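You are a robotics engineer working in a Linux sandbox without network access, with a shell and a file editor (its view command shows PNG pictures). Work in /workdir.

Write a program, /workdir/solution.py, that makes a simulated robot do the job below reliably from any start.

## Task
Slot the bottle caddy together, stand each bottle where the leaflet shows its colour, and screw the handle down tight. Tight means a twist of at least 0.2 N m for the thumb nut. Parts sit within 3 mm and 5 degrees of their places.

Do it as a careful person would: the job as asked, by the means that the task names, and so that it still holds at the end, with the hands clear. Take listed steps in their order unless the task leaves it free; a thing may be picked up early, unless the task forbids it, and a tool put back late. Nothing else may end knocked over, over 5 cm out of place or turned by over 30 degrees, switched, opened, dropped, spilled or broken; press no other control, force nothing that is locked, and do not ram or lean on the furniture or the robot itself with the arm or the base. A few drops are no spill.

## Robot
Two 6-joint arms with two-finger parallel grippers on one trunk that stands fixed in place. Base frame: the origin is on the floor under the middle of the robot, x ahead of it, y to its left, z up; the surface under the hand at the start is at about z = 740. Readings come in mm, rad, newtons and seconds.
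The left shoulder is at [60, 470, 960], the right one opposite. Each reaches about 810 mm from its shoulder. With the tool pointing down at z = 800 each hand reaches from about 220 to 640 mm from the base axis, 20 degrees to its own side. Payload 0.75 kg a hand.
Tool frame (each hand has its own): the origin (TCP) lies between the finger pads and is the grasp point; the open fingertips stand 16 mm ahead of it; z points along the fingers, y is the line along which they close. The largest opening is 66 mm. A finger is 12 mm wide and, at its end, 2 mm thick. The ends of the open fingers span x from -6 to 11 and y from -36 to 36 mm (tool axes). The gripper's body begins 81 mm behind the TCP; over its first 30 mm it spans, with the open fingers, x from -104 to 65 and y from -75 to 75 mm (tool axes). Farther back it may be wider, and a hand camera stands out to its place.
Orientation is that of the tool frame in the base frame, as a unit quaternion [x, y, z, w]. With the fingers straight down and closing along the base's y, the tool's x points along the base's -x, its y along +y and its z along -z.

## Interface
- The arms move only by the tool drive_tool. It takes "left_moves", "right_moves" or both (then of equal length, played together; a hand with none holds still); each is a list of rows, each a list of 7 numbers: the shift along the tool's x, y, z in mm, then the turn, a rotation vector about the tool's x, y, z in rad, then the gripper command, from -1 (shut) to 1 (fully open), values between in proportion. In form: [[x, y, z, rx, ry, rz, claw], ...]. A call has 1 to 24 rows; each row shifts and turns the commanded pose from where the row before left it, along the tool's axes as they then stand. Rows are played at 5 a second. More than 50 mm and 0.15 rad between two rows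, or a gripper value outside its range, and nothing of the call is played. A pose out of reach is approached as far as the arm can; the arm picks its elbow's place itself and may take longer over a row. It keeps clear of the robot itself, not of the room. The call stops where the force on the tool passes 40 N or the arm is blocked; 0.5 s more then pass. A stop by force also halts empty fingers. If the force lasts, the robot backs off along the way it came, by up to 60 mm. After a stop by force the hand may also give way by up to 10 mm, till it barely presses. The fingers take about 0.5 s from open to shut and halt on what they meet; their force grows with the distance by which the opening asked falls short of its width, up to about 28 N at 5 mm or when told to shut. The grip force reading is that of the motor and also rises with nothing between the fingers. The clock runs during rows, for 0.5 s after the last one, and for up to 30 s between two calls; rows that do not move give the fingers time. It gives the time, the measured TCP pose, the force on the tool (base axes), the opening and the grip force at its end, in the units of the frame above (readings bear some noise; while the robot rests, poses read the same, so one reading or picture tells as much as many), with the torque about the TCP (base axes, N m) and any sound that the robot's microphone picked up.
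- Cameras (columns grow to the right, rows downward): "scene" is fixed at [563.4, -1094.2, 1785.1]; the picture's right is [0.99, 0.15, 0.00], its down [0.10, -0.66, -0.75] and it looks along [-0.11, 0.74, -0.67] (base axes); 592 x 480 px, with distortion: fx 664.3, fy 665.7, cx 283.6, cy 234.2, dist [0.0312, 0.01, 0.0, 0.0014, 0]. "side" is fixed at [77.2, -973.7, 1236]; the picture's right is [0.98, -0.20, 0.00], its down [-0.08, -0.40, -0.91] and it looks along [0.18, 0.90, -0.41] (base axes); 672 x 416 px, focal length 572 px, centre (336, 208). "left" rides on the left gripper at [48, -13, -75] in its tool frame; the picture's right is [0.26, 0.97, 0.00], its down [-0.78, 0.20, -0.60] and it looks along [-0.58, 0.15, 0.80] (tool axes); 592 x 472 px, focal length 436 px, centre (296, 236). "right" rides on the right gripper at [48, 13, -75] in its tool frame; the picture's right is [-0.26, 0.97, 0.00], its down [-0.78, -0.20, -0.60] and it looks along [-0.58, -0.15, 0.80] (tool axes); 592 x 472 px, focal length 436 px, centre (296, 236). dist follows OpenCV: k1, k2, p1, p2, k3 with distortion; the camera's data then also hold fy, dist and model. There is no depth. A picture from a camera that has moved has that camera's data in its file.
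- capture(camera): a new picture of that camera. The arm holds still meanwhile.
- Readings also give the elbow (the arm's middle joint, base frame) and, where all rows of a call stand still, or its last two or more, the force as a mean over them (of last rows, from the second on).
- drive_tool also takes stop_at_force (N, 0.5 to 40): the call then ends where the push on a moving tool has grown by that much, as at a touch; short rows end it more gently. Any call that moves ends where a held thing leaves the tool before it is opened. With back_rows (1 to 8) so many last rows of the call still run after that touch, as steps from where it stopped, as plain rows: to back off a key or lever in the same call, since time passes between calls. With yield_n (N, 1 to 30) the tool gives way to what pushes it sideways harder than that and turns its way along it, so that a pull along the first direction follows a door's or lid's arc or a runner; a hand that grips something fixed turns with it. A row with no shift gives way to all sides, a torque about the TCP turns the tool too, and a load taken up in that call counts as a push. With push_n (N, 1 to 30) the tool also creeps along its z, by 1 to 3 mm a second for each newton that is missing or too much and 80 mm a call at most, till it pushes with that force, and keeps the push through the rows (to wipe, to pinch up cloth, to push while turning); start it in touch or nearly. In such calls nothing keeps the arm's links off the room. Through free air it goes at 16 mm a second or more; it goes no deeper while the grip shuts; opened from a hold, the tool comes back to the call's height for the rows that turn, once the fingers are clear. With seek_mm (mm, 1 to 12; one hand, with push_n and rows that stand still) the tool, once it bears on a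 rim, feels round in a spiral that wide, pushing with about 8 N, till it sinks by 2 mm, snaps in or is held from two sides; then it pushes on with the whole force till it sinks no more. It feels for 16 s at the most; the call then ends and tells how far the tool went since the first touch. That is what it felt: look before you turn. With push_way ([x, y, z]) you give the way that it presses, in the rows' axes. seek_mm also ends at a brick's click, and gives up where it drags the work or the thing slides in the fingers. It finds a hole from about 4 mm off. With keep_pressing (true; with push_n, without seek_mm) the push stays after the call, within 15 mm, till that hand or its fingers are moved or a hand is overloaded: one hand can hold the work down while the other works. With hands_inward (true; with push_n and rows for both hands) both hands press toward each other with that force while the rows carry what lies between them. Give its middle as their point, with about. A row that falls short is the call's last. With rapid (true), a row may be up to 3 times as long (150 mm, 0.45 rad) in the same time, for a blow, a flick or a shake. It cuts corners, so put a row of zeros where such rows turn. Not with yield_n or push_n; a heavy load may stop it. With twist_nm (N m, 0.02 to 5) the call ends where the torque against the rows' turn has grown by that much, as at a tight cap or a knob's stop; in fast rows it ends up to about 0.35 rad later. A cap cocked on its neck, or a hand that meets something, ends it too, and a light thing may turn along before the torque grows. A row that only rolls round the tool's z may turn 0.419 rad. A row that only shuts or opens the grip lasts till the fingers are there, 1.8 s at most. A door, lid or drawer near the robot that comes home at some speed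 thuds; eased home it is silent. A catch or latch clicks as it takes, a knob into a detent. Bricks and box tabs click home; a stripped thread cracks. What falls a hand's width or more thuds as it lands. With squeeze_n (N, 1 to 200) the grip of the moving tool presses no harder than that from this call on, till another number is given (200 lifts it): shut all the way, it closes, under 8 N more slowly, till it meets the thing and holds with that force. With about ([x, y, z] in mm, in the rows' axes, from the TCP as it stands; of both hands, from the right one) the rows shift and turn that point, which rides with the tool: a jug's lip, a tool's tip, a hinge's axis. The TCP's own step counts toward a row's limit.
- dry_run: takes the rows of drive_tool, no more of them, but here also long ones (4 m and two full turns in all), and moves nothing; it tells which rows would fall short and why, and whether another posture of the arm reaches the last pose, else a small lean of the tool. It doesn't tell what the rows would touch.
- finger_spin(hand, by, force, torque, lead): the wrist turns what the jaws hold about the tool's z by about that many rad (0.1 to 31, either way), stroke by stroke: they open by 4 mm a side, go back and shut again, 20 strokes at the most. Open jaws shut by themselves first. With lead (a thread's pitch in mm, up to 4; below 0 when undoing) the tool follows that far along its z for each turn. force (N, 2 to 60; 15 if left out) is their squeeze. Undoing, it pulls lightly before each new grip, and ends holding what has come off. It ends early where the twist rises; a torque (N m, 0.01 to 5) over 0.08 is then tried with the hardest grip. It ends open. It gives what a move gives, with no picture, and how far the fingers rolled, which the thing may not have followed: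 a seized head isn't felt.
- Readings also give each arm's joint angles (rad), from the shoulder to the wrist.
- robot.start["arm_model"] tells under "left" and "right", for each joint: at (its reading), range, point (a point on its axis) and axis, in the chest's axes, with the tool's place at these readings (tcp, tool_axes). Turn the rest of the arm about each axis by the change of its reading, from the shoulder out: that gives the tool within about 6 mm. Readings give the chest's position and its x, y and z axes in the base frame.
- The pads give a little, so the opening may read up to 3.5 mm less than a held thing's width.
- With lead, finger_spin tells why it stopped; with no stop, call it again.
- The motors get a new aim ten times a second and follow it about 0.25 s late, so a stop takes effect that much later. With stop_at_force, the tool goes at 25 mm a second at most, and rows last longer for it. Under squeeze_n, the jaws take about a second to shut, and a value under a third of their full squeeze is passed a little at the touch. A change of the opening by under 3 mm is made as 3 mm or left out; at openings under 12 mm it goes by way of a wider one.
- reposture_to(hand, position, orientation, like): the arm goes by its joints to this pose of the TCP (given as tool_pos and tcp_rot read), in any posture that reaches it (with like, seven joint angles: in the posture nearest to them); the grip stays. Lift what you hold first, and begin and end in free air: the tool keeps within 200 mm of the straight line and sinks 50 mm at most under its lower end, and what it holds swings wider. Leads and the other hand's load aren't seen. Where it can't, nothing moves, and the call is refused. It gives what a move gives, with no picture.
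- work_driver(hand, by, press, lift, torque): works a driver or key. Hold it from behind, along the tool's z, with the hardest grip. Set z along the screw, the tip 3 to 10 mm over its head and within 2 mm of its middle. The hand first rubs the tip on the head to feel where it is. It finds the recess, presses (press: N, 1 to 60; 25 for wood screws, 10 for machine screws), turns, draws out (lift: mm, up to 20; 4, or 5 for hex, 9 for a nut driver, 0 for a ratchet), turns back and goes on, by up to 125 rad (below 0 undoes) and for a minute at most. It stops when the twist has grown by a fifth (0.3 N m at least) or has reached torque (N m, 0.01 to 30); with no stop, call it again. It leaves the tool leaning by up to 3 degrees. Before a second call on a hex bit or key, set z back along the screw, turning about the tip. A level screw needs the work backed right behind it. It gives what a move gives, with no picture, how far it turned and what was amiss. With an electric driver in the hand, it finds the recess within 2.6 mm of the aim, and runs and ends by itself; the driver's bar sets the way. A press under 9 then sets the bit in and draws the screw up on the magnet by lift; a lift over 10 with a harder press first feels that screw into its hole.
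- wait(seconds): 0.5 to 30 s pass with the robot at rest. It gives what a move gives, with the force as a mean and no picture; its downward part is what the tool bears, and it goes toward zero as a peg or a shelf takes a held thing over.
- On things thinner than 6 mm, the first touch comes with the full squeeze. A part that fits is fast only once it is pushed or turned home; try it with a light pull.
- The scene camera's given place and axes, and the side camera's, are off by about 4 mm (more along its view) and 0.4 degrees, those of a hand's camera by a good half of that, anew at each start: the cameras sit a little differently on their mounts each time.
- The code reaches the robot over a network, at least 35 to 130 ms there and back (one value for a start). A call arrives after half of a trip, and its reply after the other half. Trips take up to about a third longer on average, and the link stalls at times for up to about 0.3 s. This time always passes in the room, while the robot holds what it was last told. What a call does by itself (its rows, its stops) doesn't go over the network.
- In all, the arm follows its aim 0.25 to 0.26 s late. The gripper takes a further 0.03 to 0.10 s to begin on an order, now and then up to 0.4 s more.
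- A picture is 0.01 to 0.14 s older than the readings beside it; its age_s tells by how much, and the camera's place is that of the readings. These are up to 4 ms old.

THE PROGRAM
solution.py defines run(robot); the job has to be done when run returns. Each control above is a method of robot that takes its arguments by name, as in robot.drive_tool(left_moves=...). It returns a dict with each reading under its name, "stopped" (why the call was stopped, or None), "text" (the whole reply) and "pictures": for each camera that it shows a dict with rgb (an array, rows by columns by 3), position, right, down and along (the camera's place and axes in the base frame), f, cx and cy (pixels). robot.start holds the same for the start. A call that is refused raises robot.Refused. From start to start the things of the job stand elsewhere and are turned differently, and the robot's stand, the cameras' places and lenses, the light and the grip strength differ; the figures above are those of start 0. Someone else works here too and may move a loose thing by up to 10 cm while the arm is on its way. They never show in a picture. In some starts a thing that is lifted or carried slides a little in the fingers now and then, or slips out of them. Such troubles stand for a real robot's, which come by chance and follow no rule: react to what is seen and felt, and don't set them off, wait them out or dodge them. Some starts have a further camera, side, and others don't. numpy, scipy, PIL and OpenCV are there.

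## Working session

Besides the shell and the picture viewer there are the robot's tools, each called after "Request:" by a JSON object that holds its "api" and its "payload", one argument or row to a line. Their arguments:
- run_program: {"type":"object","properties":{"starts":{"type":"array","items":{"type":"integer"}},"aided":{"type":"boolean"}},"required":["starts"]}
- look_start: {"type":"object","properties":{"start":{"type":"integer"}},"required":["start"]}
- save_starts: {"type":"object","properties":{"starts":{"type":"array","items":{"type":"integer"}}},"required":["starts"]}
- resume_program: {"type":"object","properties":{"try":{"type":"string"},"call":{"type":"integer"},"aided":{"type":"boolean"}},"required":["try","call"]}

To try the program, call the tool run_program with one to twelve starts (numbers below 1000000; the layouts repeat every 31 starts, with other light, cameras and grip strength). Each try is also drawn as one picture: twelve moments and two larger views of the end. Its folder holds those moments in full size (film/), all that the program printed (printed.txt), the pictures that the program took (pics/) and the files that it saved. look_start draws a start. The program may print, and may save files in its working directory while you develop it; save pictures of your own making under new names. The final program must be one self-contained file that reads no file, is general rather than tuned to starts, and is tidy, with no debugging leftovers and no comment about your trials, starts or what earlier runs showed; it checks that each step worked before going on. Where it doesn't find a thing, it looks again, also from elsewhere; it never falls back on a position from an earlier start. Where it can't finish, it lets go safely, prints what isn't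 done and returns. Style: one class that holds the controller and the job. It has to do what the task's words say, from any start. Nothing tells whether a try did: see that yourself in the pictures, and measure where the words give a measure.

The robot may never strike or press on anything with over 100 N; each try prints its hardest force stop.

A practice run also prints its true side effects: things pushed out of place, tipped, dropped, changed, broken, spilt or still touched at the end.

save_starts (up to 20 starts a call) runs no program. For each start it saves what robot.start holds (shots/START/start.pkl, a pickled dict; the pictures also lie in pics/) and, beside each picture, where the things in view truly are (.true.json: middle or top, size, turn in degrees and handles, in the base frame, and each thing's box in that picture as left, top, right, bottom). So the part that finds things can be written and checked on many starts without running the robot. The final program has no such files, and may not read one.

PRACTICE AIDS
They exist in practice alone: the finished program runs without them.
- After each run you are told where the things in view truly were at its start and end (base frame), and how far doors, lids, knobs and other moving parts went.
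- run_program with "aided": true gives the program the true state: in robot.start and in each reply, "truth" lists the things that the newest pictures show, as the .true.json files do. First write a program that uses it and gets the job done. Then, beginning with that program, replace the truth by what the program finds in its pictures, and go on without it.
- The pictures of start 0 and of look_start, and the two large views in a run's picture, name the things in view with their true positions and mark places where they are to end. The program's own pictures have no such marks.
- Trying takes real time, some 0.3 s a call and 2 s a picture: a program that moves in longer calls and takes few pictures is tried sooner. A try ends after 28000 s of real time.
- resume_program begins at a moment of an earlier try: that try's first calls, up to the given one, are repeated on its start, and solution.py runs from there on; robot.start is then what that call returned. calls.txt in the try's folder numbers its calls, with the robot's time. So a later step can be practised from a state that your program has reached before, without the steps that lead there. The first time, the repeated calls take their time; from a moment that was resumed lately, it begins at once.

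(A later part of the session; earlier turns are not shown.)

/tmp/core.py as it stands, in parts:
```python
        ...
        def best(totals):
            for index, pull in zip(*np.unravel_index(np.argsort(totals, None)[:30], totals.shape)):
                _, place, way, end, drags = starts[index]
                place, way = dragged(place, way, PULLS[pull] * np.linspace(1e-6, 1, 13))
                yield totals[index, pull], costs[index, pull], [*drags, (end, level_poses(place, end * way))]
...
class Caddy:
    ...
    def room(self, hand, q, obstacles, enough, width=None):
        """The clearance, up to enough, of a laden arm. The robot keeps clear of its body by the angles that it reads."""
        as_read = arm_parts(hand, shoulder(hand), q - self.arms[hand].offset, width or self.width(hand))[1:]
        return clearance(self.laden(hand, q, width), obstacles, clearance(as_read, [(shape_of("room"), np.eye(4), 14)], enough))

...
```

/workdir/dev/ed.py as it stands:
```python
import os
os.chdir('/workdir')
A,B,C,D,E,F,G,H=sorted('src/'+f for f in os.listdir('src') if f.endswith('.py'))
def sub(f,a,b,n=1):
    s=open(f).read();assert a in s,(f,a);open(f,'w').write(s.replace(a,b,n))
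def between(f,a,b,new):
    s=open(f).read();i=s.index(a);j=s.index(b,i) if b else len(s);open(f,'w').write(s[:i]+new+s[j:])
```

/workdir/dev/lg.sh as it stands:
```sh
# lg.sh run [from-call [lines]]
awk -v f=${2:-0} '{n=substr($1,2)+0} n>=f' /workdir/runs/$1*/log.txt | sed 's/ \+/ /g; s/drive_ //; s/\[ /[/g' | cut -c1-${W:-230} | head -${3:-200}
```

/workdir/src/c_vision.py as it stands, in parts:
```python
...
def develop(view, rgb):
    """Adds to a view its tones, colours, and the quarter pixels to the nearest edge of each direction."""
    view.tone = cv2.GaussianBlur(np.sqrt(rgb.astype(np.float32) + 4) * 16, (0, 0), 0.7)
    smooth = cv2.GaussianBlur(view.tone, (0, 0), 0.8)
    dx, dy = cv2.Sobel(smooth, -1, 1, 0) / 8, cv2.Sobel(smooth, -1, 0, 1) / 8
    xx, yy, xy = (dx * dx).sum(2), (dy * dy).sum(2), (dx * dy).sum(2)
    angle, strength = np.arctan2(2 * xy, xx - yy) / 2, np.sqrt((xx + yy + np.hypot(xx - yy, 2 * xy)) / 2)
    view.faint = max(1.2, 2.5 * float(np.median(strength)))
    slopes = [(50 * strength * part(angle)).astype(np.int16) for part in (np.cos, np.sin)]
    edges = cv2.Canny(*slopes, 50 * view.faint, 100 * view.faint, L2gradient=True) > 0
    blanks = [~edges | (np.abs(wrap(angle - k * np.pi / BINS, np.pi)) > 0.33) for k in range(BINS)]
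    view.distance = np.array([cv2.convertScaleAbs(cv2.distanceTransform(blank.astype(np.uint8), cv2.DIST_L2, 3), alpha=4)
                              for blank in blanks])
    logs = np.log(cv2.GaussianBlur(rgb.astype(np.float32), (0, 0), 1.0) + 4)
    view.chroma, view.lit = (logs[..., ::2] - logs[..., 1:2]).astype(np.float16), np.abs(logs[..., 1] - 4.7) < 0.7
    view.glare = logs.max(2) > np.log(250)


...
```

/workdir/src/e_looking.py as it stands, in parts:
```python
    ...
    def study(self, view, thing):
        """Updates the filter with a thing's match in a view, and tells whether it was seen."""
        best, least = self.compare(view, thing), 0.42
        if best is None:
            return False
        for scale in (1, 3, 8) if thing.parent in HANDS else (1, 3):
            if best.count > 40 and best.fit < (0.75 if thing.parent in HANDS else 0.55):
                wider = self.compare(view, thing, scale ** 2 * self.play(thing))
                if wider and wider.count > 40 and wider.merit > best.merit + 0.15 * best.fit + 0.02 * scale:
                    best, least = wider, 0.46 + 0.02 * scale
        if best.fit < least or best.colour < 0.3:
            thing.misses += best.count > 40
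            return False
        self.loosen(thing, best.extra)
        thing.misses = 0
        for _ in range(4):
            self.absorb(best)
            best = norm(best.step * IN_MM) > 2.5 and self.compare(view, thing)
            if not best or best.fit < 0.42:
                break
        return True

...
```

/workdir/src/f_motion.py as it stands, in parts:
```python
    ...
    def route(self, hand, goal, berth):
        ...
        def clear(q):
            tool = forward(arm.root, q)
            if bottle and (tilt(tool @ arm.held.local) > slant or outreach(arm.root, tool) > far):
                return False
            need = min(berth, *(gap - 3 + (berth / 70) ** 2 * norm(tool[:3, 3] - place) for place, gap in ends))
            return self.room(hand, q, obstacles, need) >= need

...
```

```bash
cd /workdir/dev; cat > /tmp/e.py <<'E'
from ed import *
sub(F,'return self.room(hand, q, obstacles, need) >= need','return self.room(hand, q, obstacles, need + 1) > need')
sub(C,'np.log(250)','np.log(230)')
sub(E,'if best.fit < least or best.colour < 0.3:','if best.fit < least or best.colour < (0.1 if best.fit > 0.62 and best.count > 100 else 0.3):')
E
./py /tmp/e.py; n=$(grep "RAISED the left arm was st" ../runs/038_start204/log.txt | head -1 | sed 's/\[\([0-9]*\)\].*/\1/'); W=200 bash lg.sh 038_start204 $((n-10)) 26; grep -n "twist ->" ../runs/038_start204/log.txt ../runs/038_start205/log.txt | cut -c9-80
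```

```text
[205] l 7 t354 [423.6 8.3 981.6] F [-1.7 1.6 -1.7] Mz -0.05 g 24.8 w 5.0 
[206] look#77 r fra71/92 han75/91 sta57/82 sid60/82 sid63/60 mid76/92 cro89/89 cro85/82 | moved ['mid[-0.1 0.1 0.1 -0. -0. -0.1]']
[207] look#78 l mid74/87 fra83/91 han86/91 sta65/60 sid53/60 cro66/60 cro63/83 | moved ['mid[0. 0.1 -0. 0. 0. -0. ]']
[207] misfit middle h173 [7.4 18.8] tilt 2.4
[208] l 6 t356 [424.8 8.6 980.2] F [-0.9 1.5 -1. ] Mz 0.02 g 25.0 w 5.0 
[209] look#79 r fra70/91 han75/91 sta56/78 sid57/82 sid64/60 mid77/92 cro91/89 cro86/83 | moved ['mid[0.2 -0.2 -0. -0.1 -0.2 0.1]']
[210] look#80 l mid73/87 fra83/91 han85/92 sta67/60 cro72/60 cro64/82 | moved ['mid[-0. 0.1 -0. 0. 0. -0. ]']
[210] misfit middle h173 [8.7 17.8] tilt 2.8
[211] l 8 t359 [423.7 8. 966.2] F [3.2 -4. -0.1] Mz -0.04 g 24.7 w 5.0 
[212] look#81 r fra69/91 han69/92 sta52/79 sid53/60 sid46/60 mid77/92 cro77/90 cro83/83 | moved ['mid[5.2 -0. -1.6 0.2 -12.3 0.3]']
[213] look#82 l mid80/85 fra86/91 han85/92 sta71/60 cro64/60 cro66/60 | moved ['mid[-0. 0. -0. 0. -0. -0.]']
[213] misfit middle h154 [15.2 34.6] tilt 9.8
[214] l 10 t361 [424.6 5.2 964.3] F [-1.1 2.5 -0.2] Mz -0.02 g 25.2 w 5.0 left hand out of reach, approached as far as the arm can: row 3 (row 3: the arm is stretched; short by 5.0 mm and 0.017 rad)
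[215] repost l 0 t362 [425.3 1.6 967.7] F [2.2 -2.6 -2.3] Mz 0.0 g 24.5 w 5.0 
[215] deliver RAISED the left arm was stopped
[215] fill RAISED the left arm was stopped
[215] RECOVER
[216] l 6 t364 [415.3 12.5 1003.8] F [4. -6.9 0.9] Mz -0.03 g 25.2 w 5.0 
[216] DELIVER left middle[495.9 239.5 747.9]
[217] r 15 t368 [253.9 -459. 1100.8] F [2.4 0.3 1.2] Mz 0.01 g 0.0 w 65.9 
[218] l 12 t371 [485.9 141.3 922.8] F [5. -3.9 -0.8] Mz -0.02 g 25.4 w 5.0 
[219] l 8 t373 [493.2 217.7 880.4] F [4.7 -1.9 -0.7] Mz -0.02 g 24.9 w 5.0 
[220] r 18 t377 [410.1 43.1 894.9] F [-2.8 -2.5 -0.1] Mz 0.05 g 0.0 w 65.9 
[221] look#83 r fra96/60 han93/90 sta65/72 sid70/91 sid75/92 mid73/91 cro76/86 cro68/91 | moved ['mid[2.1 0.7 -0.3 0.2 -2.8 -0.5]']
[222] look#84 l mid68/86 fra60/56 han93/89 sta50/75 sid58/87 sid73/61 cro78/90 cro69/91 | moved ['mid[-0.2 -0. 0. -0.3 0. 0. ]']
[223] l 11 t381 [493.3 217.1 834.5] F [0. -0.6 0.9] Mz 0.04 g 24.7 w 5.0 
038_start204/log.txt:1264:[1006] twist -> 0.27
038_start204/log.txt:1284:[1024] twist -> 0.25
038_start204/log.txt:1299:[1037] twist -> 0.33
038_start204/log.txt:1411:[1135] twist -> 0.28
038_start204/log.txt:1430:[1152] twist -> 0.25
038_start204/log.txt:1451:[1171] twist -> 0.32
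038_start204/log.txt:1464:[1182] twist -> 0.17
038_start204/log.txt:1485:[1201] twist -> 0.3
038_start204/log.txt:1506:[1220] twist -> 0.28
038_start204/log.txt:1526:[1238] twist -> 0.2
038_start205/log.txt:953:[735] twist -> 0.34
038_start205/log.txt:1027:[793] twist -> 0.08
038_start205/log.txt:1071:[835] twist -> 0.06
038_start205/log.txt:1103:[865] twist -> 0.33
```

```bash
cd /workdir/dev; W=170 bash lg.sh 038_start204 183 34 | grep -v look#; W=120 bash lg.sh 038_start205 770 28 | grep -v look# | awk '{$5="";print}' | cut -c1-110
```

```text
[183] misfit middle h173 [4.9 -2.3] tilt 0.1
[184] l 7 t335 [423.1 5.9 972.4] F [4.4 -6.2 0.7] Mz -0.03 g 25.3 w 5.0 
[186] misfit middle h173 [8. 7.9] tilt 1.3
[187] l 5 t337 [423.7 5.2 980.5] F [6.5 -6.9 0.2] Mz 0.01 g 24.9 w 5.0 
[189] misfit middle h173 [10.5 18.3] tilt 3.0
[190] l 6 t340 [420. 10.4 983.5] F [-0.7 0.7 -1. ] Mz -0.02 g 25.2 w 5.0 
[192] misfit middle h173 [2.5 18.8] tilt 1.5
[193] l 9 t343 [422.4 6. 962.7] F [0.6 0.2 -2.2] Mz -0.02 g 24.5 w 5.0 
[195] misfit middle h154 [8.8 19.4] tilt 2.9
[196] l 9 t346 [421.6 7.5 980.2] F [5.1 -6.4 0.8] Mz -0.01 g 24.8 w 5.0 
[198] misfit middle h173 [7.4 17.2] tilt 2.2
[199] l 6 t349 [422.9 8.4 983.4] F [-5.5 6.3 -2.1] Mz -0.01 g 24.7 w 5.0 
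[201] misfit middle h173 [7. 20.6] tilt 2.5
[202] l 6 t351 [423.7 5.7 963.5] F [-2.3 2.7 -1.4] Mz -0.06 g 24.8 w 5.0 
[204] misfit middle h173 [9.2 -0.5] tilt 1.6
[205] l 7 t354 [423.6 8.3 981.6] F [-1.7 1.6 -1.7] Mz -0.05 g 24.8 w 5.0 
[207] misfit middle h173 [7.4 18.8] tilt 2.4
[771] misfit nut h186  -0.1] tilt 0.2
[771] SCREW left nut[340.8  925.7]
[772] r 19 t1217  -446.6 1101.4] F [1.9 -0.7 2.3] Mz 0.03 g 0.1 w 66.0
[773] l 8 {'twist_nm':  t1220 [332.6 50.7 943.4] F [0.6 -0.7 6.3] Mz 0.02 g 29.0 w 25.0 STOP stopped in row 5 
[774] repost l 0  [332.4 51.1 943.4] F [5. -9. 5.6] Mz -0.06 g 28.9 w 25.0
[775] l 2 t1222  50.5 943.4] F [1.7 -2. 1.1] Mz 0.01 g 0.1 w 47.9
[776] l 3 t1224  54.4 946.2] F [3.2 -4.3 -0.4] Mz -0.02 g 0.0 w 47.9
[777] l 13 t1227  56.1 946.5] F [1.8 -2.5 0.2] Mz 0.0 g 0.0 w 47.9
[779] l 3 t1228  62.1 941. ] F [-3.1 3.1 0.6] Mz 0.03 g 0.0 w 47.9
[780] l 2 t1229  60.9 941.3] F [-2.6 2.6 -0.1] Mz -0.02 g 28.8 w 25.0
[780] TWIST left  
[781] l 4 t1231  61. 941.3] F [-1.8 2. -0.3] Mz 0.04 g 28.9 w 25.0
[782] l 4 t1232  60.9 941.4] F [-2.8 2.2 0.7] Mz 0.02 g 28.7 w 25.0
[783] l 4 t1233  60.9 941.3] F [-2. 0.9 3.2] Mz -0.03 g 29.3 w 25.0
[784] l 4 t1235  60.9 941.4] F [-2.1 2.4 4. ] Mz -0.02 g 28.8 w 25.0
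[785] l 4 t1236  61. 941.4] F [-3.1 3.4 3.1] Mz -0.01 g 28.9 w 25.0
[786] l 4 t1238  60.9 941.4] F [-2.1 2.2 2.2] Mz 0.02 g 28.8 w 25.0
[787] l 4 t1239  61. 941.3] F [-0.5 -0.1 -0.2] Mz 0.01 g 29.0 w 25.0
[788] l 4 t1240  60.9 941.3] F [0.7 -1.1 -0.2] Mz 0.03 g 29.1 w 25.0
[789] l 4 t1242  60.6 941.2] F [0.4 -2.1 -0.1] Mz 0.07 g 29.4 w 25.0
[790] l 4 t1243  60.5 941.2] F [0. -2.1 0.1] Mz 0.03 g 29.8 w 25.0
[791] l 4 t1244  60.4 941.3] F [2. -1.6 0. ] Mz 0.04 g 28.9 w 25.0
[792] l 4 t1246  60.3 941.3] F [1.2 -3. 0.3] Mz 0.03 g 28.7 w 25.0
[793] l 4 t1247  60.2 941.3] F [0.8 -1.1 -0.1] Mz 0.08 g 29.5 w 25.0
[793] twist -> 0.08 
```

```bash
cd /workdir && wc -l src/* && ls runs | tail -12 && cat src/f_motion.py
```

```text
   171 src/a_geometry.py
   247 src/b_shapes.py
   281 src/c_vision.py
   381 src/d_filter.py
   236 src/e_looking.py
   219 src/f_motion.py
   232 src/g_choosing.py
   423 src/h_job.py
  2190 total
035_start180
035_start184
036_start147
037_start147
038_start200
038_start201
038_start202
038_start203
038_start204
038_start205
038_start206
038_start207

    # ------------------------------------------------------------ moving

    def drive(self, hand, aims, turn=0.147, **options):
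        """Plays commanded poses as rows, and tells whether all of them were played."""
        arm, rows = self.arms[hand], []
        for aim in aims:
            step = step_between(arm.aim, aim)
            for left in range(int(max(norm(step[:3]) / 49, norm(step[3:]) / turn)) + 1, 0, -1):
                step = step_between(arm.aim, aim) / left
                step = np.r_[step[:3].round(1), step[3:].round(4)]
                arm.aim = arm.aim @ step_pose(step)
                rows.append([*step.tolist(), arm.claw])
        for first in range(0, len(rows), 24):
            self.reading = self.robot.drive_tool(**{f"{hand}_moves": rows[first:first + 24]}, **options)
            if self.reading["stopped"] or "out of reach" in self.reading["text"]:
                self.synchronise(hand)
                self.check_load(hand)
                return False
        return True

    def load(self, hand):
        return HANDLING[self.arms[hand].held.kind].weight if self.arms[hand].held else 0.0

    def presses(self, hand):
        return norm(self.reading[f"{hand}_contact_force"]) > 10

    def synchronise(self, hand):
        """Makes the commanded pose known where it is in doubt, by sending the arm to where it is."""
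        arm, q = self.arms[hand], self.joints(hand)
        aim = forward(shoulder(hand), q - arm.lag + lead(q, 0, load=self.load(hand)))
        arm.aim, arm.goal, arm.way, arm.synced = forward(shoulder(hand), q), q, np.zeros(6), False
        with suppress(self.robot.Refused):
            self.reading = self.robot.reposture_to(
                hand=hand, position=aim[:3, 3].tolist(), orientation=Rotation.from_matrix(aim[:3, :3]).as_quat().tolist(),
                like=list(self.reading[f"{hand}_joint angles"]))
            arm.aim, arm.synced = aim, True

    def follow(self, hand, path, push=None, **options):
        """Leads an arm along true joint angles, allowing for sag and friction, and tells whether it got there.

        With push, the force that the tool is to exert, the move is taken to be in contact.
        """
        arm, aims = self.arms[hand], []
        arm.came_from = self.joints(hand)
        for q in path:
            q = q - self.error(hand, q)
            arm.way, arm.goal = np.clip(arm.way + (q - arm.goal) / 0.003, -1, 1), q
            ahead = lead(q, arm.way, np.zeros(3) if push is None else push, self.load(hand))
            aims.append(forward(shoulder(hand), q + ahead + arm.way * arm.stick - arm.lag))
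        done = self.drive(hand, aims + aims[-1:], **options)
        if done and push is None:
            if (arm.held or self.presses(hand)) and norm((forward(arm.root, path[-1]) - self.tool(hand))[:3, 3]) > 15:
                self.synchronise(hand)
                return False
            self.trim(hand)
        return done

    def trim(self, hand):
        """Learns the sag and the friction of the joints that were being pulled along when an arm came to rest."""
        arm, q = self.arms[hand], self.joints(hand)
        pulled = (np.abs(arm.way) > 0.9) & (((q - arm.came_from) * arm.way > 0.003) | ((arm.goal - q) * arm.way > 0))
        change = (q - arm.goal) * pulled * (0.45 if np.abs(q - arm.came_from).max() < 0.4 else 0.2)
        change *= not self.presses(hand)
        arm.lag = np.clip(arm.lag + 0.6 * change, -0.04, 0.04)
        arm.stick = np.clip(arm.stick - 0.4 * change * arm.way, -0.008, 0.012)
        arm.goal = q

    def move(self, hand, targets, step=15.0, push=None, **options):
        """Takes the tool along straight lines to a pose or through several, by about step in each row."""
        arm = self.arms[hand]
        poses = [self.tool(hand, arm.goal), *np.reshape(targets, (-1, 4, 4))]
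        marks = np.cumsum([0, *(stride(*pair) + 1e-6 for pair in zip(poses, poses[1:]))])
        parts = np.interp(eased(marks[-1] / step) * marks[-1], marks, range(len(poses))).clip(0, len(poses) - 1.000001)
        path = [blend(*poses[int(part):int(part) + 2], part % 1) for part in parts]
        return self.follow(hand, [inverse(arm.root, tool) for tool in path], push, **options)

    def roll(self, hand, angle, step=0.4, **options):
        """Turns the last joint alone to an angle, by about step in each row, and tells whether it got there."""
        arm = self.arms[hand]
        aims = [arm.aim @ pose(yaw=part * (angle - arm.goal[5])) for part in eased(abs(angle - arm.goal[5]) / step)]
        done = self.drive(hand, aims, 0.41, **options)
        if done:
            arm.goal = np.r_[self.joints(hand)[:5], angle]
        return done

    def set_claw(self, hand, width):
        arm, claw = self.arms[hand], 2 * width / OPENING - 1
        if arm.claw != claw:
            arm.claw = claw
            self.drive(hand, [arm.aim] * 2)

    def obstacles(self, but=()):
        return [(shape_of("room"), np.eye(4), -5)] + [(thing.shape, self.where(thing), 0) for thing in self.known()
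                                                      if thing.parent not in HANDS and thing not in but]

    def laden(self, hand, q, width=None):
        """The parts of an arm beyond the elbow at true joint angles, with its load, or empty at some width."""
        arm = self.arms[hand]
        parts = arm_parts(hand, arm.root, q, width or self.width(hand))[1:]
        return [*parts, (arm.held.shape, parts[-1][1] @ arm.held.local)] if arm.held and not width else parts

    def room(self, hand, q, obstacles, enough, width=None):
        """The clearance, up to enough, of a laden arm. The robot keeps clear of its body by the angles that it reads."""
        as_read = arm_parts(hand, shoulder(hand), q - self.arms[hand].offset, width or self.width(hand))[1:]
        return clearance(self.laden(hand, q, width), obstacles, clearance(as_read, [(shape_of("room"), np.eye(4), 14)], enough))

    def waypoints(self, hand, start, goal):
        """Postures above the direct way and nearer to the shoulder, through which a route may lead."""
        arm, nodes = self.arms[hand], []
        for part in (0, 0.33, 0.67, 1):
            tool = forward(arm.root, start + part * (goal - start))
            if arm.held and arm.held.kind in BOTTLES:
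                tool[:3, :3] = (pose(yaw=heading(tool @ arm.held.local)) @ inv(arm.held.local))[:3, :3]
            inward = unit((arm.root - tool)[:2, 3])
            for rise, back in product((0, 45, 100, 170, 260), (0, 40, 100, 190)):
                nodes.append(inverse(arm.root, pose(*back * inward, rise) @ tool))
        return [q for q in nodes if slack(q) > 0.03]

    def route(self, hand, goal, berth):
        """Postures between which straight moves of the joints lead to the goal, clear of all things.

        Away from its ends the route keeps the given berth, and it never dips much below them.
        """
        arm = self.arms[hand]
        start = self.true_joints(hand, arm.goal)
        lowest = min(carry(at, shape.corners)[:, 2].min() for q in (start, goal) for shape, at in self.laden(hand, q))
        obstacles = [(shape_of("table"), np.eye(4), np.clip(lowest - TABLE - 60, 0, 230)), *self.obstacles(),
                     *((shape, at, 18) for shape, at in self.parts(OTHER[hand]))]
        ends = [(forward(arm.root, q)[:3, 3], self.room(hand, q, obstacles, 30)) for q in (start, goal)]
        bottle = arm.held and arm.held.kind in BOTTLES
        slant = bottle and max(tilt(forward(arm.root, q) @ arm.held.local) for q in (start, goal)) + 12 * DEG
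        far = max(arm.reach, *(outreach(arm.root, forward(arm.root, q)) for q in (start, goal))) + 5

        def clear(q):
            tool = forward(arm.root, q)
            if bottle and (tilt(tool @ arm.held.local) > slant or outreach(arm.root, tool) > far):
                return False
            need = min(berth, *(gap - 3 + (berth / 70) ** 2 * norm(tool[:3, 3] - place) for place, gap in ends))
            return self.room(hand, q, obstacles, need + 1) > need

        def passable(first, second):
            count = int(self.span(hand, first, second) / 14) + 2
            return all(clear(first + (second - first) * k / count) for k in self.rng.permutation(count - 1) + 1)
        if ends[1][1] < 0 or slack(goal) < -0.05:
            return None
        if passable(start, goal):
            return [start, goal]
        nodes = [start, goal, *filter(clear, self.waypoints(hand, start, goal))]
        costs = np.array([[norm((first - second) * [5, 5, 4, 2, 2, 1]) + 1 for first in nodes] for second in nodes])
        checked = set()
        while len(checked) < 1500:
            before, path = dijkstra(costs, indices=1, return_predecessors=True)[1], [0]
            while path[-1] not in (1, -9999):
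                path.append(before[path[-1]])
            if path[-1] != 1:
                break
            for edge in set(zip(path, path[1:])) - checked:
                checked.add(edge)
                if not passable(nodes[edge[0]], nodes[edge[1]]):
                    costs[edge] = costs[edge[::-1]] = np.inf
                    break
            else:
                return [nodes[index] for index in path]
        return None

    def span(self, hand, first, second):
        """About how far the hand goes between two postures, its turn included."""
        tools = [forward(self.arms[hand].root, first + part * (second - first)) for part in (0, 0.5, 1)]
        return stride(*tools[:2]) + stride(*tools[1:])

    def try_travel(self, hand, target):
        """Takes the tool to a pose through free air, and tells whether there is a way."""
        arm = self.arms[hand]
        if not arm.synced:
            self.synchronise(hand)
        goal = inverse(arm.root, target)
        path = self.route(hand, goal, 22) or self.route(hand, goal, 10) or []
        for first, second in zip(path, path[1:]):
            arm.way_out = None
            parts = eased(self.span(hand, first, second) / (18 if self.load(hand) > 1 else 28 if arm.held else 42))
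            if not self.follow(hand, [first + part * (second - first) for part in parts]):
                raise RuntimeError(f"the {hand} arm was stopped on its way")
        return bool(path)

    def travel(self, hand, target):
        if not self.try_travel(hand, target):
            raise RuntimeError(f"the {hand} arm finds no clear way")

    def rest(self, hand):
        target = pose(250, 450 * SIDE[hand], 1100) @ pointing(0)
        if norm(step_between(self.tool(hand), target) * IN_MM) > 40:
            self.try_travel(hand, target)

    def vantages(self, hand, sights, beside=(), distances=(240, 320, 400), leans=(-20, 0, 20, 40)):
        """Tool poses from which a camera learns most about things at given poses, the best first."""
        arm, view, options = self.arms[hand], self.blank_view(hand, None), []
        view.parts += beside
        obstacles = [(shape_of("table"), np.eye(4), 20), *self.obstacles(), *((shape, at, 18) for shape, at in view.parts)]
        sights = [(thing.shape, at, self.scenery(view, [thing])) for thing, at in sights]
        target = carry(sights[0][1], sights[0][0].middle)
        for yaw, lean, away in product(range(0, 360, 15), leans, distances):
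            tool = pointing(yaw * DEG, lean * DEG)
            eye = tool @ arm.eye
            tool[:3, 3] = target - away * (eye[:3, 2] - 0.15 * eye[:3, 1]) - eye[:3, 3]
            q, back = inverse(arm.root, tool), inv(tool @ arm.eye)
            if slack(q) > 0.15 and self.room(hand, q, obstacles, 30) >= 30:
                doubt = 0.1 * awkwardness(q)
                for shape, at, scenery in sights:
                    blockers = [(other, back @ place, margin) for other, place, margin in scenery]
                    gain = in_picture(view, *edge_samples(view, shape, back @ at, blockers), back @ at)[2] / IN_MM
                    doubt += np.trace(inv(0.03 * gain.T @ gain + np.eye(6) / 9))
                options.append((doubt, tool))
        return [tool for _, tool in sorted(options, key=lambda option: option[0])]

    def face(self, hand, sights, **options):
        """Takes a free hand to where it sees some things well, and tells whether there is such a place."""
        self.set_claw(hand, OPENING)
        return any(self.try_travel(hand, tool) for tool in self.vantages(hand, sights, **options)[:4])
```

```bash
cd /workdir && cat src/h_job.py
```

```text
    # ------------------------------------------------------------ handling things

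    def reparent(self, thing, parent, spread):
        self.anchor(thing, parent, inv(self.where(parent)) @ self.where(thing), spread)

    def confirm(self, hand, thing):
        """Looks whether a thing is where it was thought to be, and searches for it if it is not."""
        views = [self.look(hand)]
        if thing in views[0].seen:
            return True
        thing = self.stand if thing.parent is self.stand else thing
        if self.face(hand, [(thing, self.where(thing))], distances=(400, 480), leans=(-20, -5, 10)):
            views.append(self.snap(hand))
        if not self.find(thing, views):
            self.survey()
        return False

    def take_hold(self, hand, thing, grip):
        """Shuts the fingers on a thing, with a look at it first. False if it has moved or escaped them."""
        how = HANDLING[thing.kind]
        expected = self.where(thing) @ grip
        self.venture = (hand, expected)
        self.rest(OTHER[hand])
        self.set_claw(hand, how.opening)
        self.travel(hand, expected @ pose(z=-how.back))
        self.arms[hand].way_out = (self.tool(hand), how.opening)
        self.loosen(thing, 0.2 * self.play(thing))
        if not self.confirm(hand, thing):
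            return False
        if norm(step_between(expected, self.where(thing) @ grip) * IN_MM) > 4:
            self.move(hand, self.where(thing) @ grip @ pose(z=13 - how.back))
            self.look(hand)
        if self.move(hand, grounded(self.where(thing) @ grip), 10):
            self.set_claw(hand, 0)
            if self.holds(hand, thing):
                return True
        self.snags.append(self.venture)
        self.let_go(hand, thing.kind)
        return False

    def holds(self, hand, thing):
        return HANDLING[thing.kind].width - 4.5 < self.width(hand) < HANDLING[thing.kind].opening - 4

    def let_go(self, hand, kind):
        """Opens the fingers and lifts them clear."""
        self.arms[hand].held = None
        self.set_claw(hand, HANDLING[kind].opening)
        tool = self.tool(hand)
        self.move(hand, tool @ pose(z=-HANDLING[kind].back) if kind == "frame" else raised(tool, RETREAT), 10)

    def attach(self, hand, thing, grip):
        """Notes that a thing is now held; the pads have centred it, and have squared it unless it is a bottle."""
        free = thing.kind in BOTTLES
        off = step_between(grip, inv(self.where(thing)) @ self.tool(hand)) * [1, 0, 1, free, 1, free]
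        self.anchor(thing, hand, inv(squared(thing.kind, grip) @ step_pose(off)), resting(thing.kind, 0, 0.6 * grip[0, 1]))
        self.loosen(thing, 0.3 * self.play(thing))
        self.arms[hand].held = thing

    def pick(self, plan):
        """Grips a thing and lifts it, and notes where it can be put back. False if it was not got hold of."""
        hand, arm, thing = plan.hand, self.arms[plan.hand], plan.thing
        if not self.take_hold(hand, thing, plan.grip):
            return False
        tool = self.tool(hand, arm.goal)
        path, local = lifting(arm, thing, tool), thing.local @ plan.grip @ inv(squared(thing.kind, plan.grip))
        if thing.parent is not self.frame or thing.kind == "nut":
            thing.home = spot_for(thing.kind, thing.parent, pose(*(path[-1] - tool)[:2, 3]) @ local)
        self.attach(hand, thing, plan.grip)
        arm.way_out = (path[-1], HANDLING[thing.kind].opening)
        if not self.move(hand, path, 10) and not self.move(hand, path[-1], 10):
            raise RuntimeError(f"the {hand} arm can't lift the {thing.kind}")
        self.watch(hand, [hand])
        return True

    def check_load(self, hand):
        arm = self.arms[hand]
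        if arm.held and not self.holds(hand, arm.held):
            thing, arm.held = arm.held, None
            self.reparent(thing, None, 0)
            thing.lost, self.venture = True, None
            arm.way_out = (raised(self.tool(hand), RETREAT), HANDLING[thing.kind].opening)
            raise RuntimeError(f"the {thing.kind} slipped out of the {hand} hand")

    def misfit(self, thing, at):
        """How far a thing's lower ends lie beside and above those of a pose, at the most."""
        ends = np.outer((-1, 1), (0 if thing.shape.round else thing.shape.high[0], 0, 0))
        misses = [carry(inv(at @ turn) @ self.where(thing), ends) - ends for turn in (np.eye(4), pose(yaw=np.pi))]
        miss = min(misses, key=norm)
        return norm(miss[:, :2], axis=1).max(), miss[:, 2].max()

    def jostle_frame(self, shift):
        self.loosen(self.frame, np.diag(np.square([shift, shift, 0, 0, 0, shift / 100])))

    def watch(self, hand, hands, slip=0.1):
        """Looks at a held thing, which may have shifted in the fingers, with some hands."""
        self.check_load(hand)
        self.loosen(self.arms[hand].held, slip * self.play(self.arms[hand].held))
        self.jostle_frame(0.3)
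        for each in hands:
            self.look(each)

    def approach(self, hand, seat):
        """Carries a held thing to above a seat, and gives the turn in which it is to go in."""
        thing = self.arms[hand].held
        self.rest(OTHER[hand])
        for _, turn in self.ways(hand, thing, inv(thing.local), seat, 60, self.tool(hand), 8)[:5]:
            self.venture = (hand, self.where(seat) @ turn @ inv(thing.local))
            if self.try_travel(hand, raised(self.venture[1], seat.entry)):
                self.arms[hand].way_out = (self.tool(hand), HANDLING[thing.kind].opening)
                return turn
        raise RuntimeError(f"the {hand} arm can't bring the {thing.kind} to its place")

    def lower(self, hand, seat, turn, stops, hands):
        """Takes a held thing down from stop to stop, and back up by one where it catches.

        Each stop is come to from above, also to aim anew, as the joints' friction is then always the same.
        """
        thing, index, aims, at = self.arms[hand].held, 0, 0, turn
        for _ in range(30):
            if seat.parent and seat.parent.misses > 1:
                raise RuntimeError(f"the {seat.parent.kind} is not where it was")
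            height, allowed = stops[index]
            path = [grounded(raised(self.where(seat) @ at, height or -3) @ inv(thing.local))]
            if self.room(hand, inverse(self.arms[hand].root, path[0]), self.obstacles(), 0, self.width(hand)) < -3:
                raise RuntimeError(f"the {thing.kind} has shifted too far in the fingers")
            if height and (self.tool(hand) - path[0])[2, 3] < 5:
                path.insert(0, raised(path[0], 10))
            if not self.move(hand, path, 7, np.zeros(3)):
                raise RuntimeError(f"the {hand} arm was stopped")
            self.watch(hand, hands)
            beside, above = self.misfit(thing, raised(self.where(seat) @ at, height))
            if index and above > (5.5 if height else allowed):
                index, aims = index - 1, 0
                at = pose(*self.rng.normal(0, 0.3 * stops[index][1], 2)) @ turn
                self.loosen(thing, 4 * self.play(thing))
            elif height == 0:
                return
            else:
                self.trim(hand)
                index, aims = (index, aims + 1) if beside > allowed and aims < 4 else (index + 1, 0)
        raise RuntimeError(f"the {thing.kind} does not go into its place")

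    def leave(self, hand, seat, turn, hands):
        """Lets go of a thing that rests in a seat, and tells whether it is seen there."""
        thing, at = self.arms[hand].held, self.where(seat) @ turn
        at[:2, 3] = self.where(thing)[:2, 3]
        self.anchor(thing, None, at, 0)
        self.reparent(thing, seat.parent, 0)
        self.loosen(thing, 0.5 * self.play(thing))
        self.let_go(hand, thing.kind)
        return any([thing in self.look(each).seen for each in hands])

    def deliver(self, hand, seat):
        """Carries a held thing to a seat and leaves it there; where it has to fit, the other hand watches."""
        thing, hands = self.arms[hand].held, [hand]
        turn = self.approach(hand, seat)
        if seat.parent:
            at, root = self.where(seat) @ turn, self.arms[hand].root
            beside = arm_parts(hand, root, inverse(root, at @ inv(thing.local)), self.width(hand))
            sights = [(thing, raised(at, seat.stops[0][0])), (thing, at), (seat.parent, self.where(seat.parent))]
            if self.face(OTHER[hand], sights, beside=beside):
                hands.insert(0, OTHER[hand])
            self.watch(hand, hands, 0.1 if thing.shape.round else 4)
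        self.lower(hand, seat, turn, seat.stops, hands)
        if thing.kind == "nut" and seat.parent:
            self.arms[hand].held = None
            self.anchor(thing, self.frame, seat.local, resting("nut", 0.3, 0))
            return self.screw(hand, thing)
        return (self.centre if thing.kind in BOTTLES and seat.parent else self.leave)(hand, seat, turn, hands)

    def centre(self, hand, seat, turn, hands):
        """Leaves a bottle in its cell, and sets it anew till it stands in the middle. Tells whether it does.

        It is measured better when it stands free than when it is held, so each new aim allows for the difference.
        """
        thing, choice, misses = self.arms[hand].held, grips(seat.kind), []
        grip = min((choice.turns[:, None] @ choice.tools).reshape(-1, 4, 4), key=lambda tool: stride(tool, inv(thing.local)))
        for allowed in (1.3, 1.3, 1.5, 1.7, 2, 2.3):
            if misses:
                self.move(hand, self.where(thing) @ grip, 10)
                self.set_claw(hand, 0)
                self.attach(hand, thing, grip)
                aim = np.sum(misses[1:], 0) / (len(misses) - 0.8) + np.zeros(2)
                self.lower(hand, seat, pose(*aim.clip(-3, 3)) @ turn, seat.stops[-2:], hands)
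            held = inv(self.where(seat)) @ self.where(thing)
            if not self.leave(hand, seat, turn, hands):
                break
            if self.misfit(thing, self.where(seat))[0] < allowed:
                return True
            misses.append((held - inv(self.where(seat)) @ self.where(thing))[:2, 3])
        return False

    def regrip(self, hand, nut, aside=0):
        """Opens the fingers, turns them back, and shuts them on a nut on its stud, the wrist's axis aside from its own."""
        self.set_claw(hand, HANDLING["nut"].opening)
        self.move(hand, raised(self.tool(hand), 7), 10)
        self.roll(hand, -STROKE)
        self.jostle_frame(1)
        if nut not in self.look(hand).seen and nut.misses > 1:
            raise RuntimeError("the nut is not seen on its stud")
        at, grip = self.where(nut), grips("nut").tools[0]
        self.move(hand, at @ pose(yaw=heading(inv(at) @ self.tool(hand)) - heading(grip)) @ grip @ pose(aside), 10)
        self.set_claw(hand, 0)
        if self.width(hand) < HANDLING["nut"].width / 2:
            raise RuntimeError("the fingers miss the nut on its stud")

    def twist(self, hand):
        """Turns a gripped nut on in small steps while the pads stay on it, and gives the greatest twist that was read."""
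        width, most = self.width(hand), 0
        for _ in range(13):
            self.roll(hand, self.arms[hand].goal[5] + 0.05, 0.03)
            most = max(most, abs(self.reading[f"{hand}_moment"][2]))
            if most > FIRM or self.width(hand) < width - 1.5:
                break
        return most

    def run_down(self, hand, nut):
        """Turns a nut that is gripped on its stud stroke by stroke till it is down, and gives the twist on it."""
        for _ in range(14):
            start = self.joints(hand)[5]
            free = self.roll(hand, STROKE, twist_nm=0.1)
            sunk = (self.joints(hand)[5] - start) * PITCH / (2 * np.pi)
            nut.local = raised(nut.local, max(-sunk, HANDLE_TOP - nut.local[2, 3]))
            self.loosen(nut, np.diag([0, 0, 0.5, 0, 0, 0]))
            self.regrip(hand, nut)
            twist = 0 if free else self.twist(hand)
            if twist > SNUG:
                return twist
        raise RuntimeError("the nut does not run down")

    def screw(self, hand, nut):
        """Screws a gripped nut down, lets go of it, and tells whether it is down and tight.

        Where the pads slip too soon, they grip off its middle, so that their edges catch in the knurl.
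        """
        self.rest(OTHER[hand])
        twist = self.run_down(hand, nut)
        for aside in (0, 0, 1.5, 2.5, 2, 3):
            if twist <= FIRM:
                self.regrip(hand, nut, aside)
                twist = max(twist, self.twist(hand))
        self.let_go(hand, "nut")
        return nut in self.look(hand).seen and nut.local[2, 3] < HANDLE_TOP + 2 and twist > TIGHT

    def park(self, thing, seats, keep_out=()):
        """Moves a thing to a free place on the table, if it can; a bottle that bars the way to it goes first."""
        for _ in range(4):
            plan, spot = self.choose_spot(thing, seats, keep_out)
            if plan is None:
                at, root = self.where(thing) @ pose(z=HANDLING[thing.kind].pinch), self.arms[self.nearer(thing)].root
                far = outreach(root, at) - 5 if thing.kind in BOTTLES and not lies(at) else np.inf
                before = pose(*60 * unit((root - at)[:2, 3])) @ at
                bars = [other for other in self.loose(*BOTTLES) if outreach(before, self.where(other)) < 150
                        and outreach(root, self.where(other)) < far and not lies(other.local)]
                if not any(self.park(other, self.open_seats(other.kind), [*keep_out, (thing.shape, before, 130)])
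                           for other in sorted(bars, key=lambda other: outreach(before, self.where(other)))):
                    break
            elif self.pick(plan):
                self.deliver(plan.hand, spot)
                return True
        return False

    def stand_up(self, thing):
        """Tips a fallen bottle up by its cap, which pivots between the pads."""
        hand, tools, end = self.choose_rearing(thing)
        if hand and self.take_hold(hand, thing, tools[0]):
            at = self.where(thing)
            self.move(hand, at @ tools[1:], 10, np.zeros(3))
            self.anchor(thing, None, pose(*(at @ end)[:2, 3], TABLE), resting(thing.kind, 10, 0))
            self.let_go(hand, thing.kind)
            self.confirm(hand, thing)

    def open_seats(self, *kinds):
        return [seat for seat in self.seats if seat.kind in kinds and seat.thing is None]

    def in_the_way(self, frames, sites):
        """The zone that the frame needs on its way through some poses and at some sites, and the things in it."""
        zone = [(shape_of("berth"), at, gap) for poses, gap in ((frames, 25), (sites, ELBOW_ROOM + 10)) for at in poses]
        things = []
        for thing in self.loose(*BOTTLES) + self.loose("handle", "nut"):
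            gaps, need = self.berth_gaps(thing, frames), ELBOW_ROOM * (thing.kind in BOTTLES)
            if gaps.min() < min(gaps[0] - 3, 20) or self.berth_gaps(thing, sites).min() < need:
                things.append(thing)
        return zone, things

    def drag(self, hand, grip, path):
        """Pulls the frame along by one wall, then looks where it has got to."""
        if not self.take_hold(hand, self.frame, grip):
            return
        arm, tools = self.arms[hand], self.where(self.frame) @ inv(path[0]) @ path @ grip
        self.follow(hand, [inverse(arm.root, tool) for tool in tools], 4 * unit((tools[-1] - tools[0])[:3, 3]))
        arm.goal, arm.way = self.joints(hand), np.zeros(6)
        self.follow(hand, [self.true_joints(hand)], np.zeros(3))
        at = self.tool(hand) @ inv(grip)
        self.anchor(self.frame, None, pose(*at[:2, 3], TABLE, heading(at)), resting("frame", 8, 0.08))
        self.let_go(hand, "frame")
        self.look(hand)
        if self.face(hand, [(self.frame, self.where(self.frame))], distances=(340, 420)):
            self.confirm(hand, self.frame)

    def foresee(self, terrain, later, drags):
        """The poses through which the frame goes by some drags and in the later stages, and where it is worked on."""
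        frames, sites = [self.where(self.frame)], []
        for stage in (*later, None):
            frames += [at for _, path in drags for at in path[2::2]]
            sites.append(frames[-1])
            drags = next(iter(drag_plans(terrain, *stage, frames[-1])), []) if stage else []
        return np.array(frames), np.array(sites)

    def make_workplace(self):
        """Brings the frame to where the arms reach the seats that are next to be filled, and clears the table round it."""
        terrain = self.terrain()
        stage, *later = self.stage_charts(terrain)
        for count in range(14):
            for drags in (*drag_plans(terrain, *stage, self.where(self.frame), 2 + count / 2), []):
                hold = drags and self.choose_drag(*drags[0], self.in_the_way(*self.foresee(terrain, [], drags))[1])
                if hold:
                    break
            frames, sites = self.foresee(terrain, later, drags)
            (zone, things), self.site = self.in_the_way(frames, sites), sites[-1]
            for thing in things:
                self.park(thing, self.open_seats(thing.kind), zone)
            if not drags:
                return
            hold = self.choose_drag(*drags[0], [])
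            if hold:
                self.drag(*hold, drags[0][1])

    def fill(self, seat):
        """One attempt to get a part into a seat, by way of the table where that is much easier."""
        inside = [thing for thing in self.loose() if thing.parent is self.frame and self.at_seat(thing, seat)]
        things, around = inside or self.loose(seat.kind), [(shape_of("berth"), self.where(self.frame), 45)]
        if not things:
            raise RuntimeError(f"can't find the {seat.kind}")
        plan = self.choose(things, seat) if things[0].kind == seat.kind else None
        if plan is None or seat.kind not in BOARDS:
            thing = plan.thing if plan else min(things, key=lambda thing: outreach(self.where(thing), self.where(seat)))
            least = self.ease(seat.kind, self.where(seat), seat).min()
            if plan is None or (plan.cost > least + 11 and not thing.home):
                if self.park(thing, [seat] if thing.kind == seat.kind else self.open_seats(thing.kind), around):
                    return
        if plan is None:
            raise RuntimeError(f"no hand can take the {seat.kind} to its place")
        if inside and seat.kind == "nut":
            done = self.take_hold(plan.hand, plan.thing, plan.grip) and self.screw(plan.hand, plan.thing)
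        else:
            done = self.pick(plan) and self.deliver(plan.hand, seat)
        if done and (np.array(self.misfit(plan.thing, self.where(seat))) < (2.5, 2)).all():
            seat.thing = plan.thing

    def tidy(self):
        """Searches for bottles that are no longer seen, and stands up those that have fallen, where there is room."""
        if any(thing.misses > 2 and not thing.parent for thing in self.known(*BOTTLES)):
            self.survey()
        for thing in self.known(*BOTTLES) * 3:
            if not thing.lost and lies(thing.local):
                self.stand_up(thing)

    def assemble(self):
        """Fills the seats that are still open, in the leaflet's order."""
        self.tidy()
        for kinds in STAGES:
            if self.open_seats(*kinds) and not any(thing.parent for thing in self.known(*BOTTLES)):
                self.make_workplace()
            for kind in kinds:
                for _ in range(8):
                    if self.open_seats(kind):
                        self.tidy()
                        self.fill(max(self.open_seats(kind), key=lambda seat: self.where(seat)[0, 3]))
                if self.open_seats(kind):
                    raise RuntimeError(f"the {kind} is not in its place")

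    def recover(self):
        """Notes where something has failed, takes the hands out, and puts back what one of them still holds."""
        if self.venture:
            self.snags.append(self.venture)
        for hand, arm in self.arms.items():
            if self.load(hand) > 1 and outreach(arm.root, self.tool(hand)) > arm.reach - 25:
                arm.reach -= 20
            if arm.way_out:
                outside, opening = arm.way_out
                self.set_claw(hand, 0 if arm.held else opening)
                self.move(hand, pose_of(self.tool(hand)[:3, :3], outside[:3, 3]), 10)
            if arm.held:
                self.deliver(hand, arm.held.home)
        self.venture = None

    def withdraw(self, hand):
        """Lowers what a hand still holds till it bears on something, lets go, and takes the hand clear."""
        thing = self.arms[hand].held
        if thing:
            self.move(hand, raised(self.tool(hand), TABLE - self.where(thing)[2, 3]), 5, np.zeros(3), stop_at_force=15)
            self.let_go(hand, thing.kind)
        self.rest(hand)

    def attempt(self, step, *arguments):
        """Tells whether a step went through, and prints the trouble if it didn't."""
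        try:
            step(*arguments)
        except (RuntimeError, self.robot.Refused) as trouble:
            print(f"Trouble: {trouble}")
            return False
        return True

    def work(self):
        """Does the job. After a trouble it looks anew and goes on, till several troubles come with no progress."""
        setbacks, left = [], None
        while left != [] and setbacks.count(left) < 5:
            if self.attempt(self.recover) and self.attempt(self.survey, not setbacks):
                self.seats = self.seats or self.make_seats()
                self.attempt(self.assemble)
            left = [seat.kind for seat in self.open_seats(*HANDLING)] if self.seats else ["all parts"]
            setbacks.append(left)
        if left:
            self.attempt(self.recover)
        for hand in HANDS * 2:
            self.attempt(self.withdraw, hand)
        print(f"Not in place: {', '.join(left)}." if left else "The caddy is assembled, filled and screwed tight.")


def run(robot):
    Caddy(robot).work()
```

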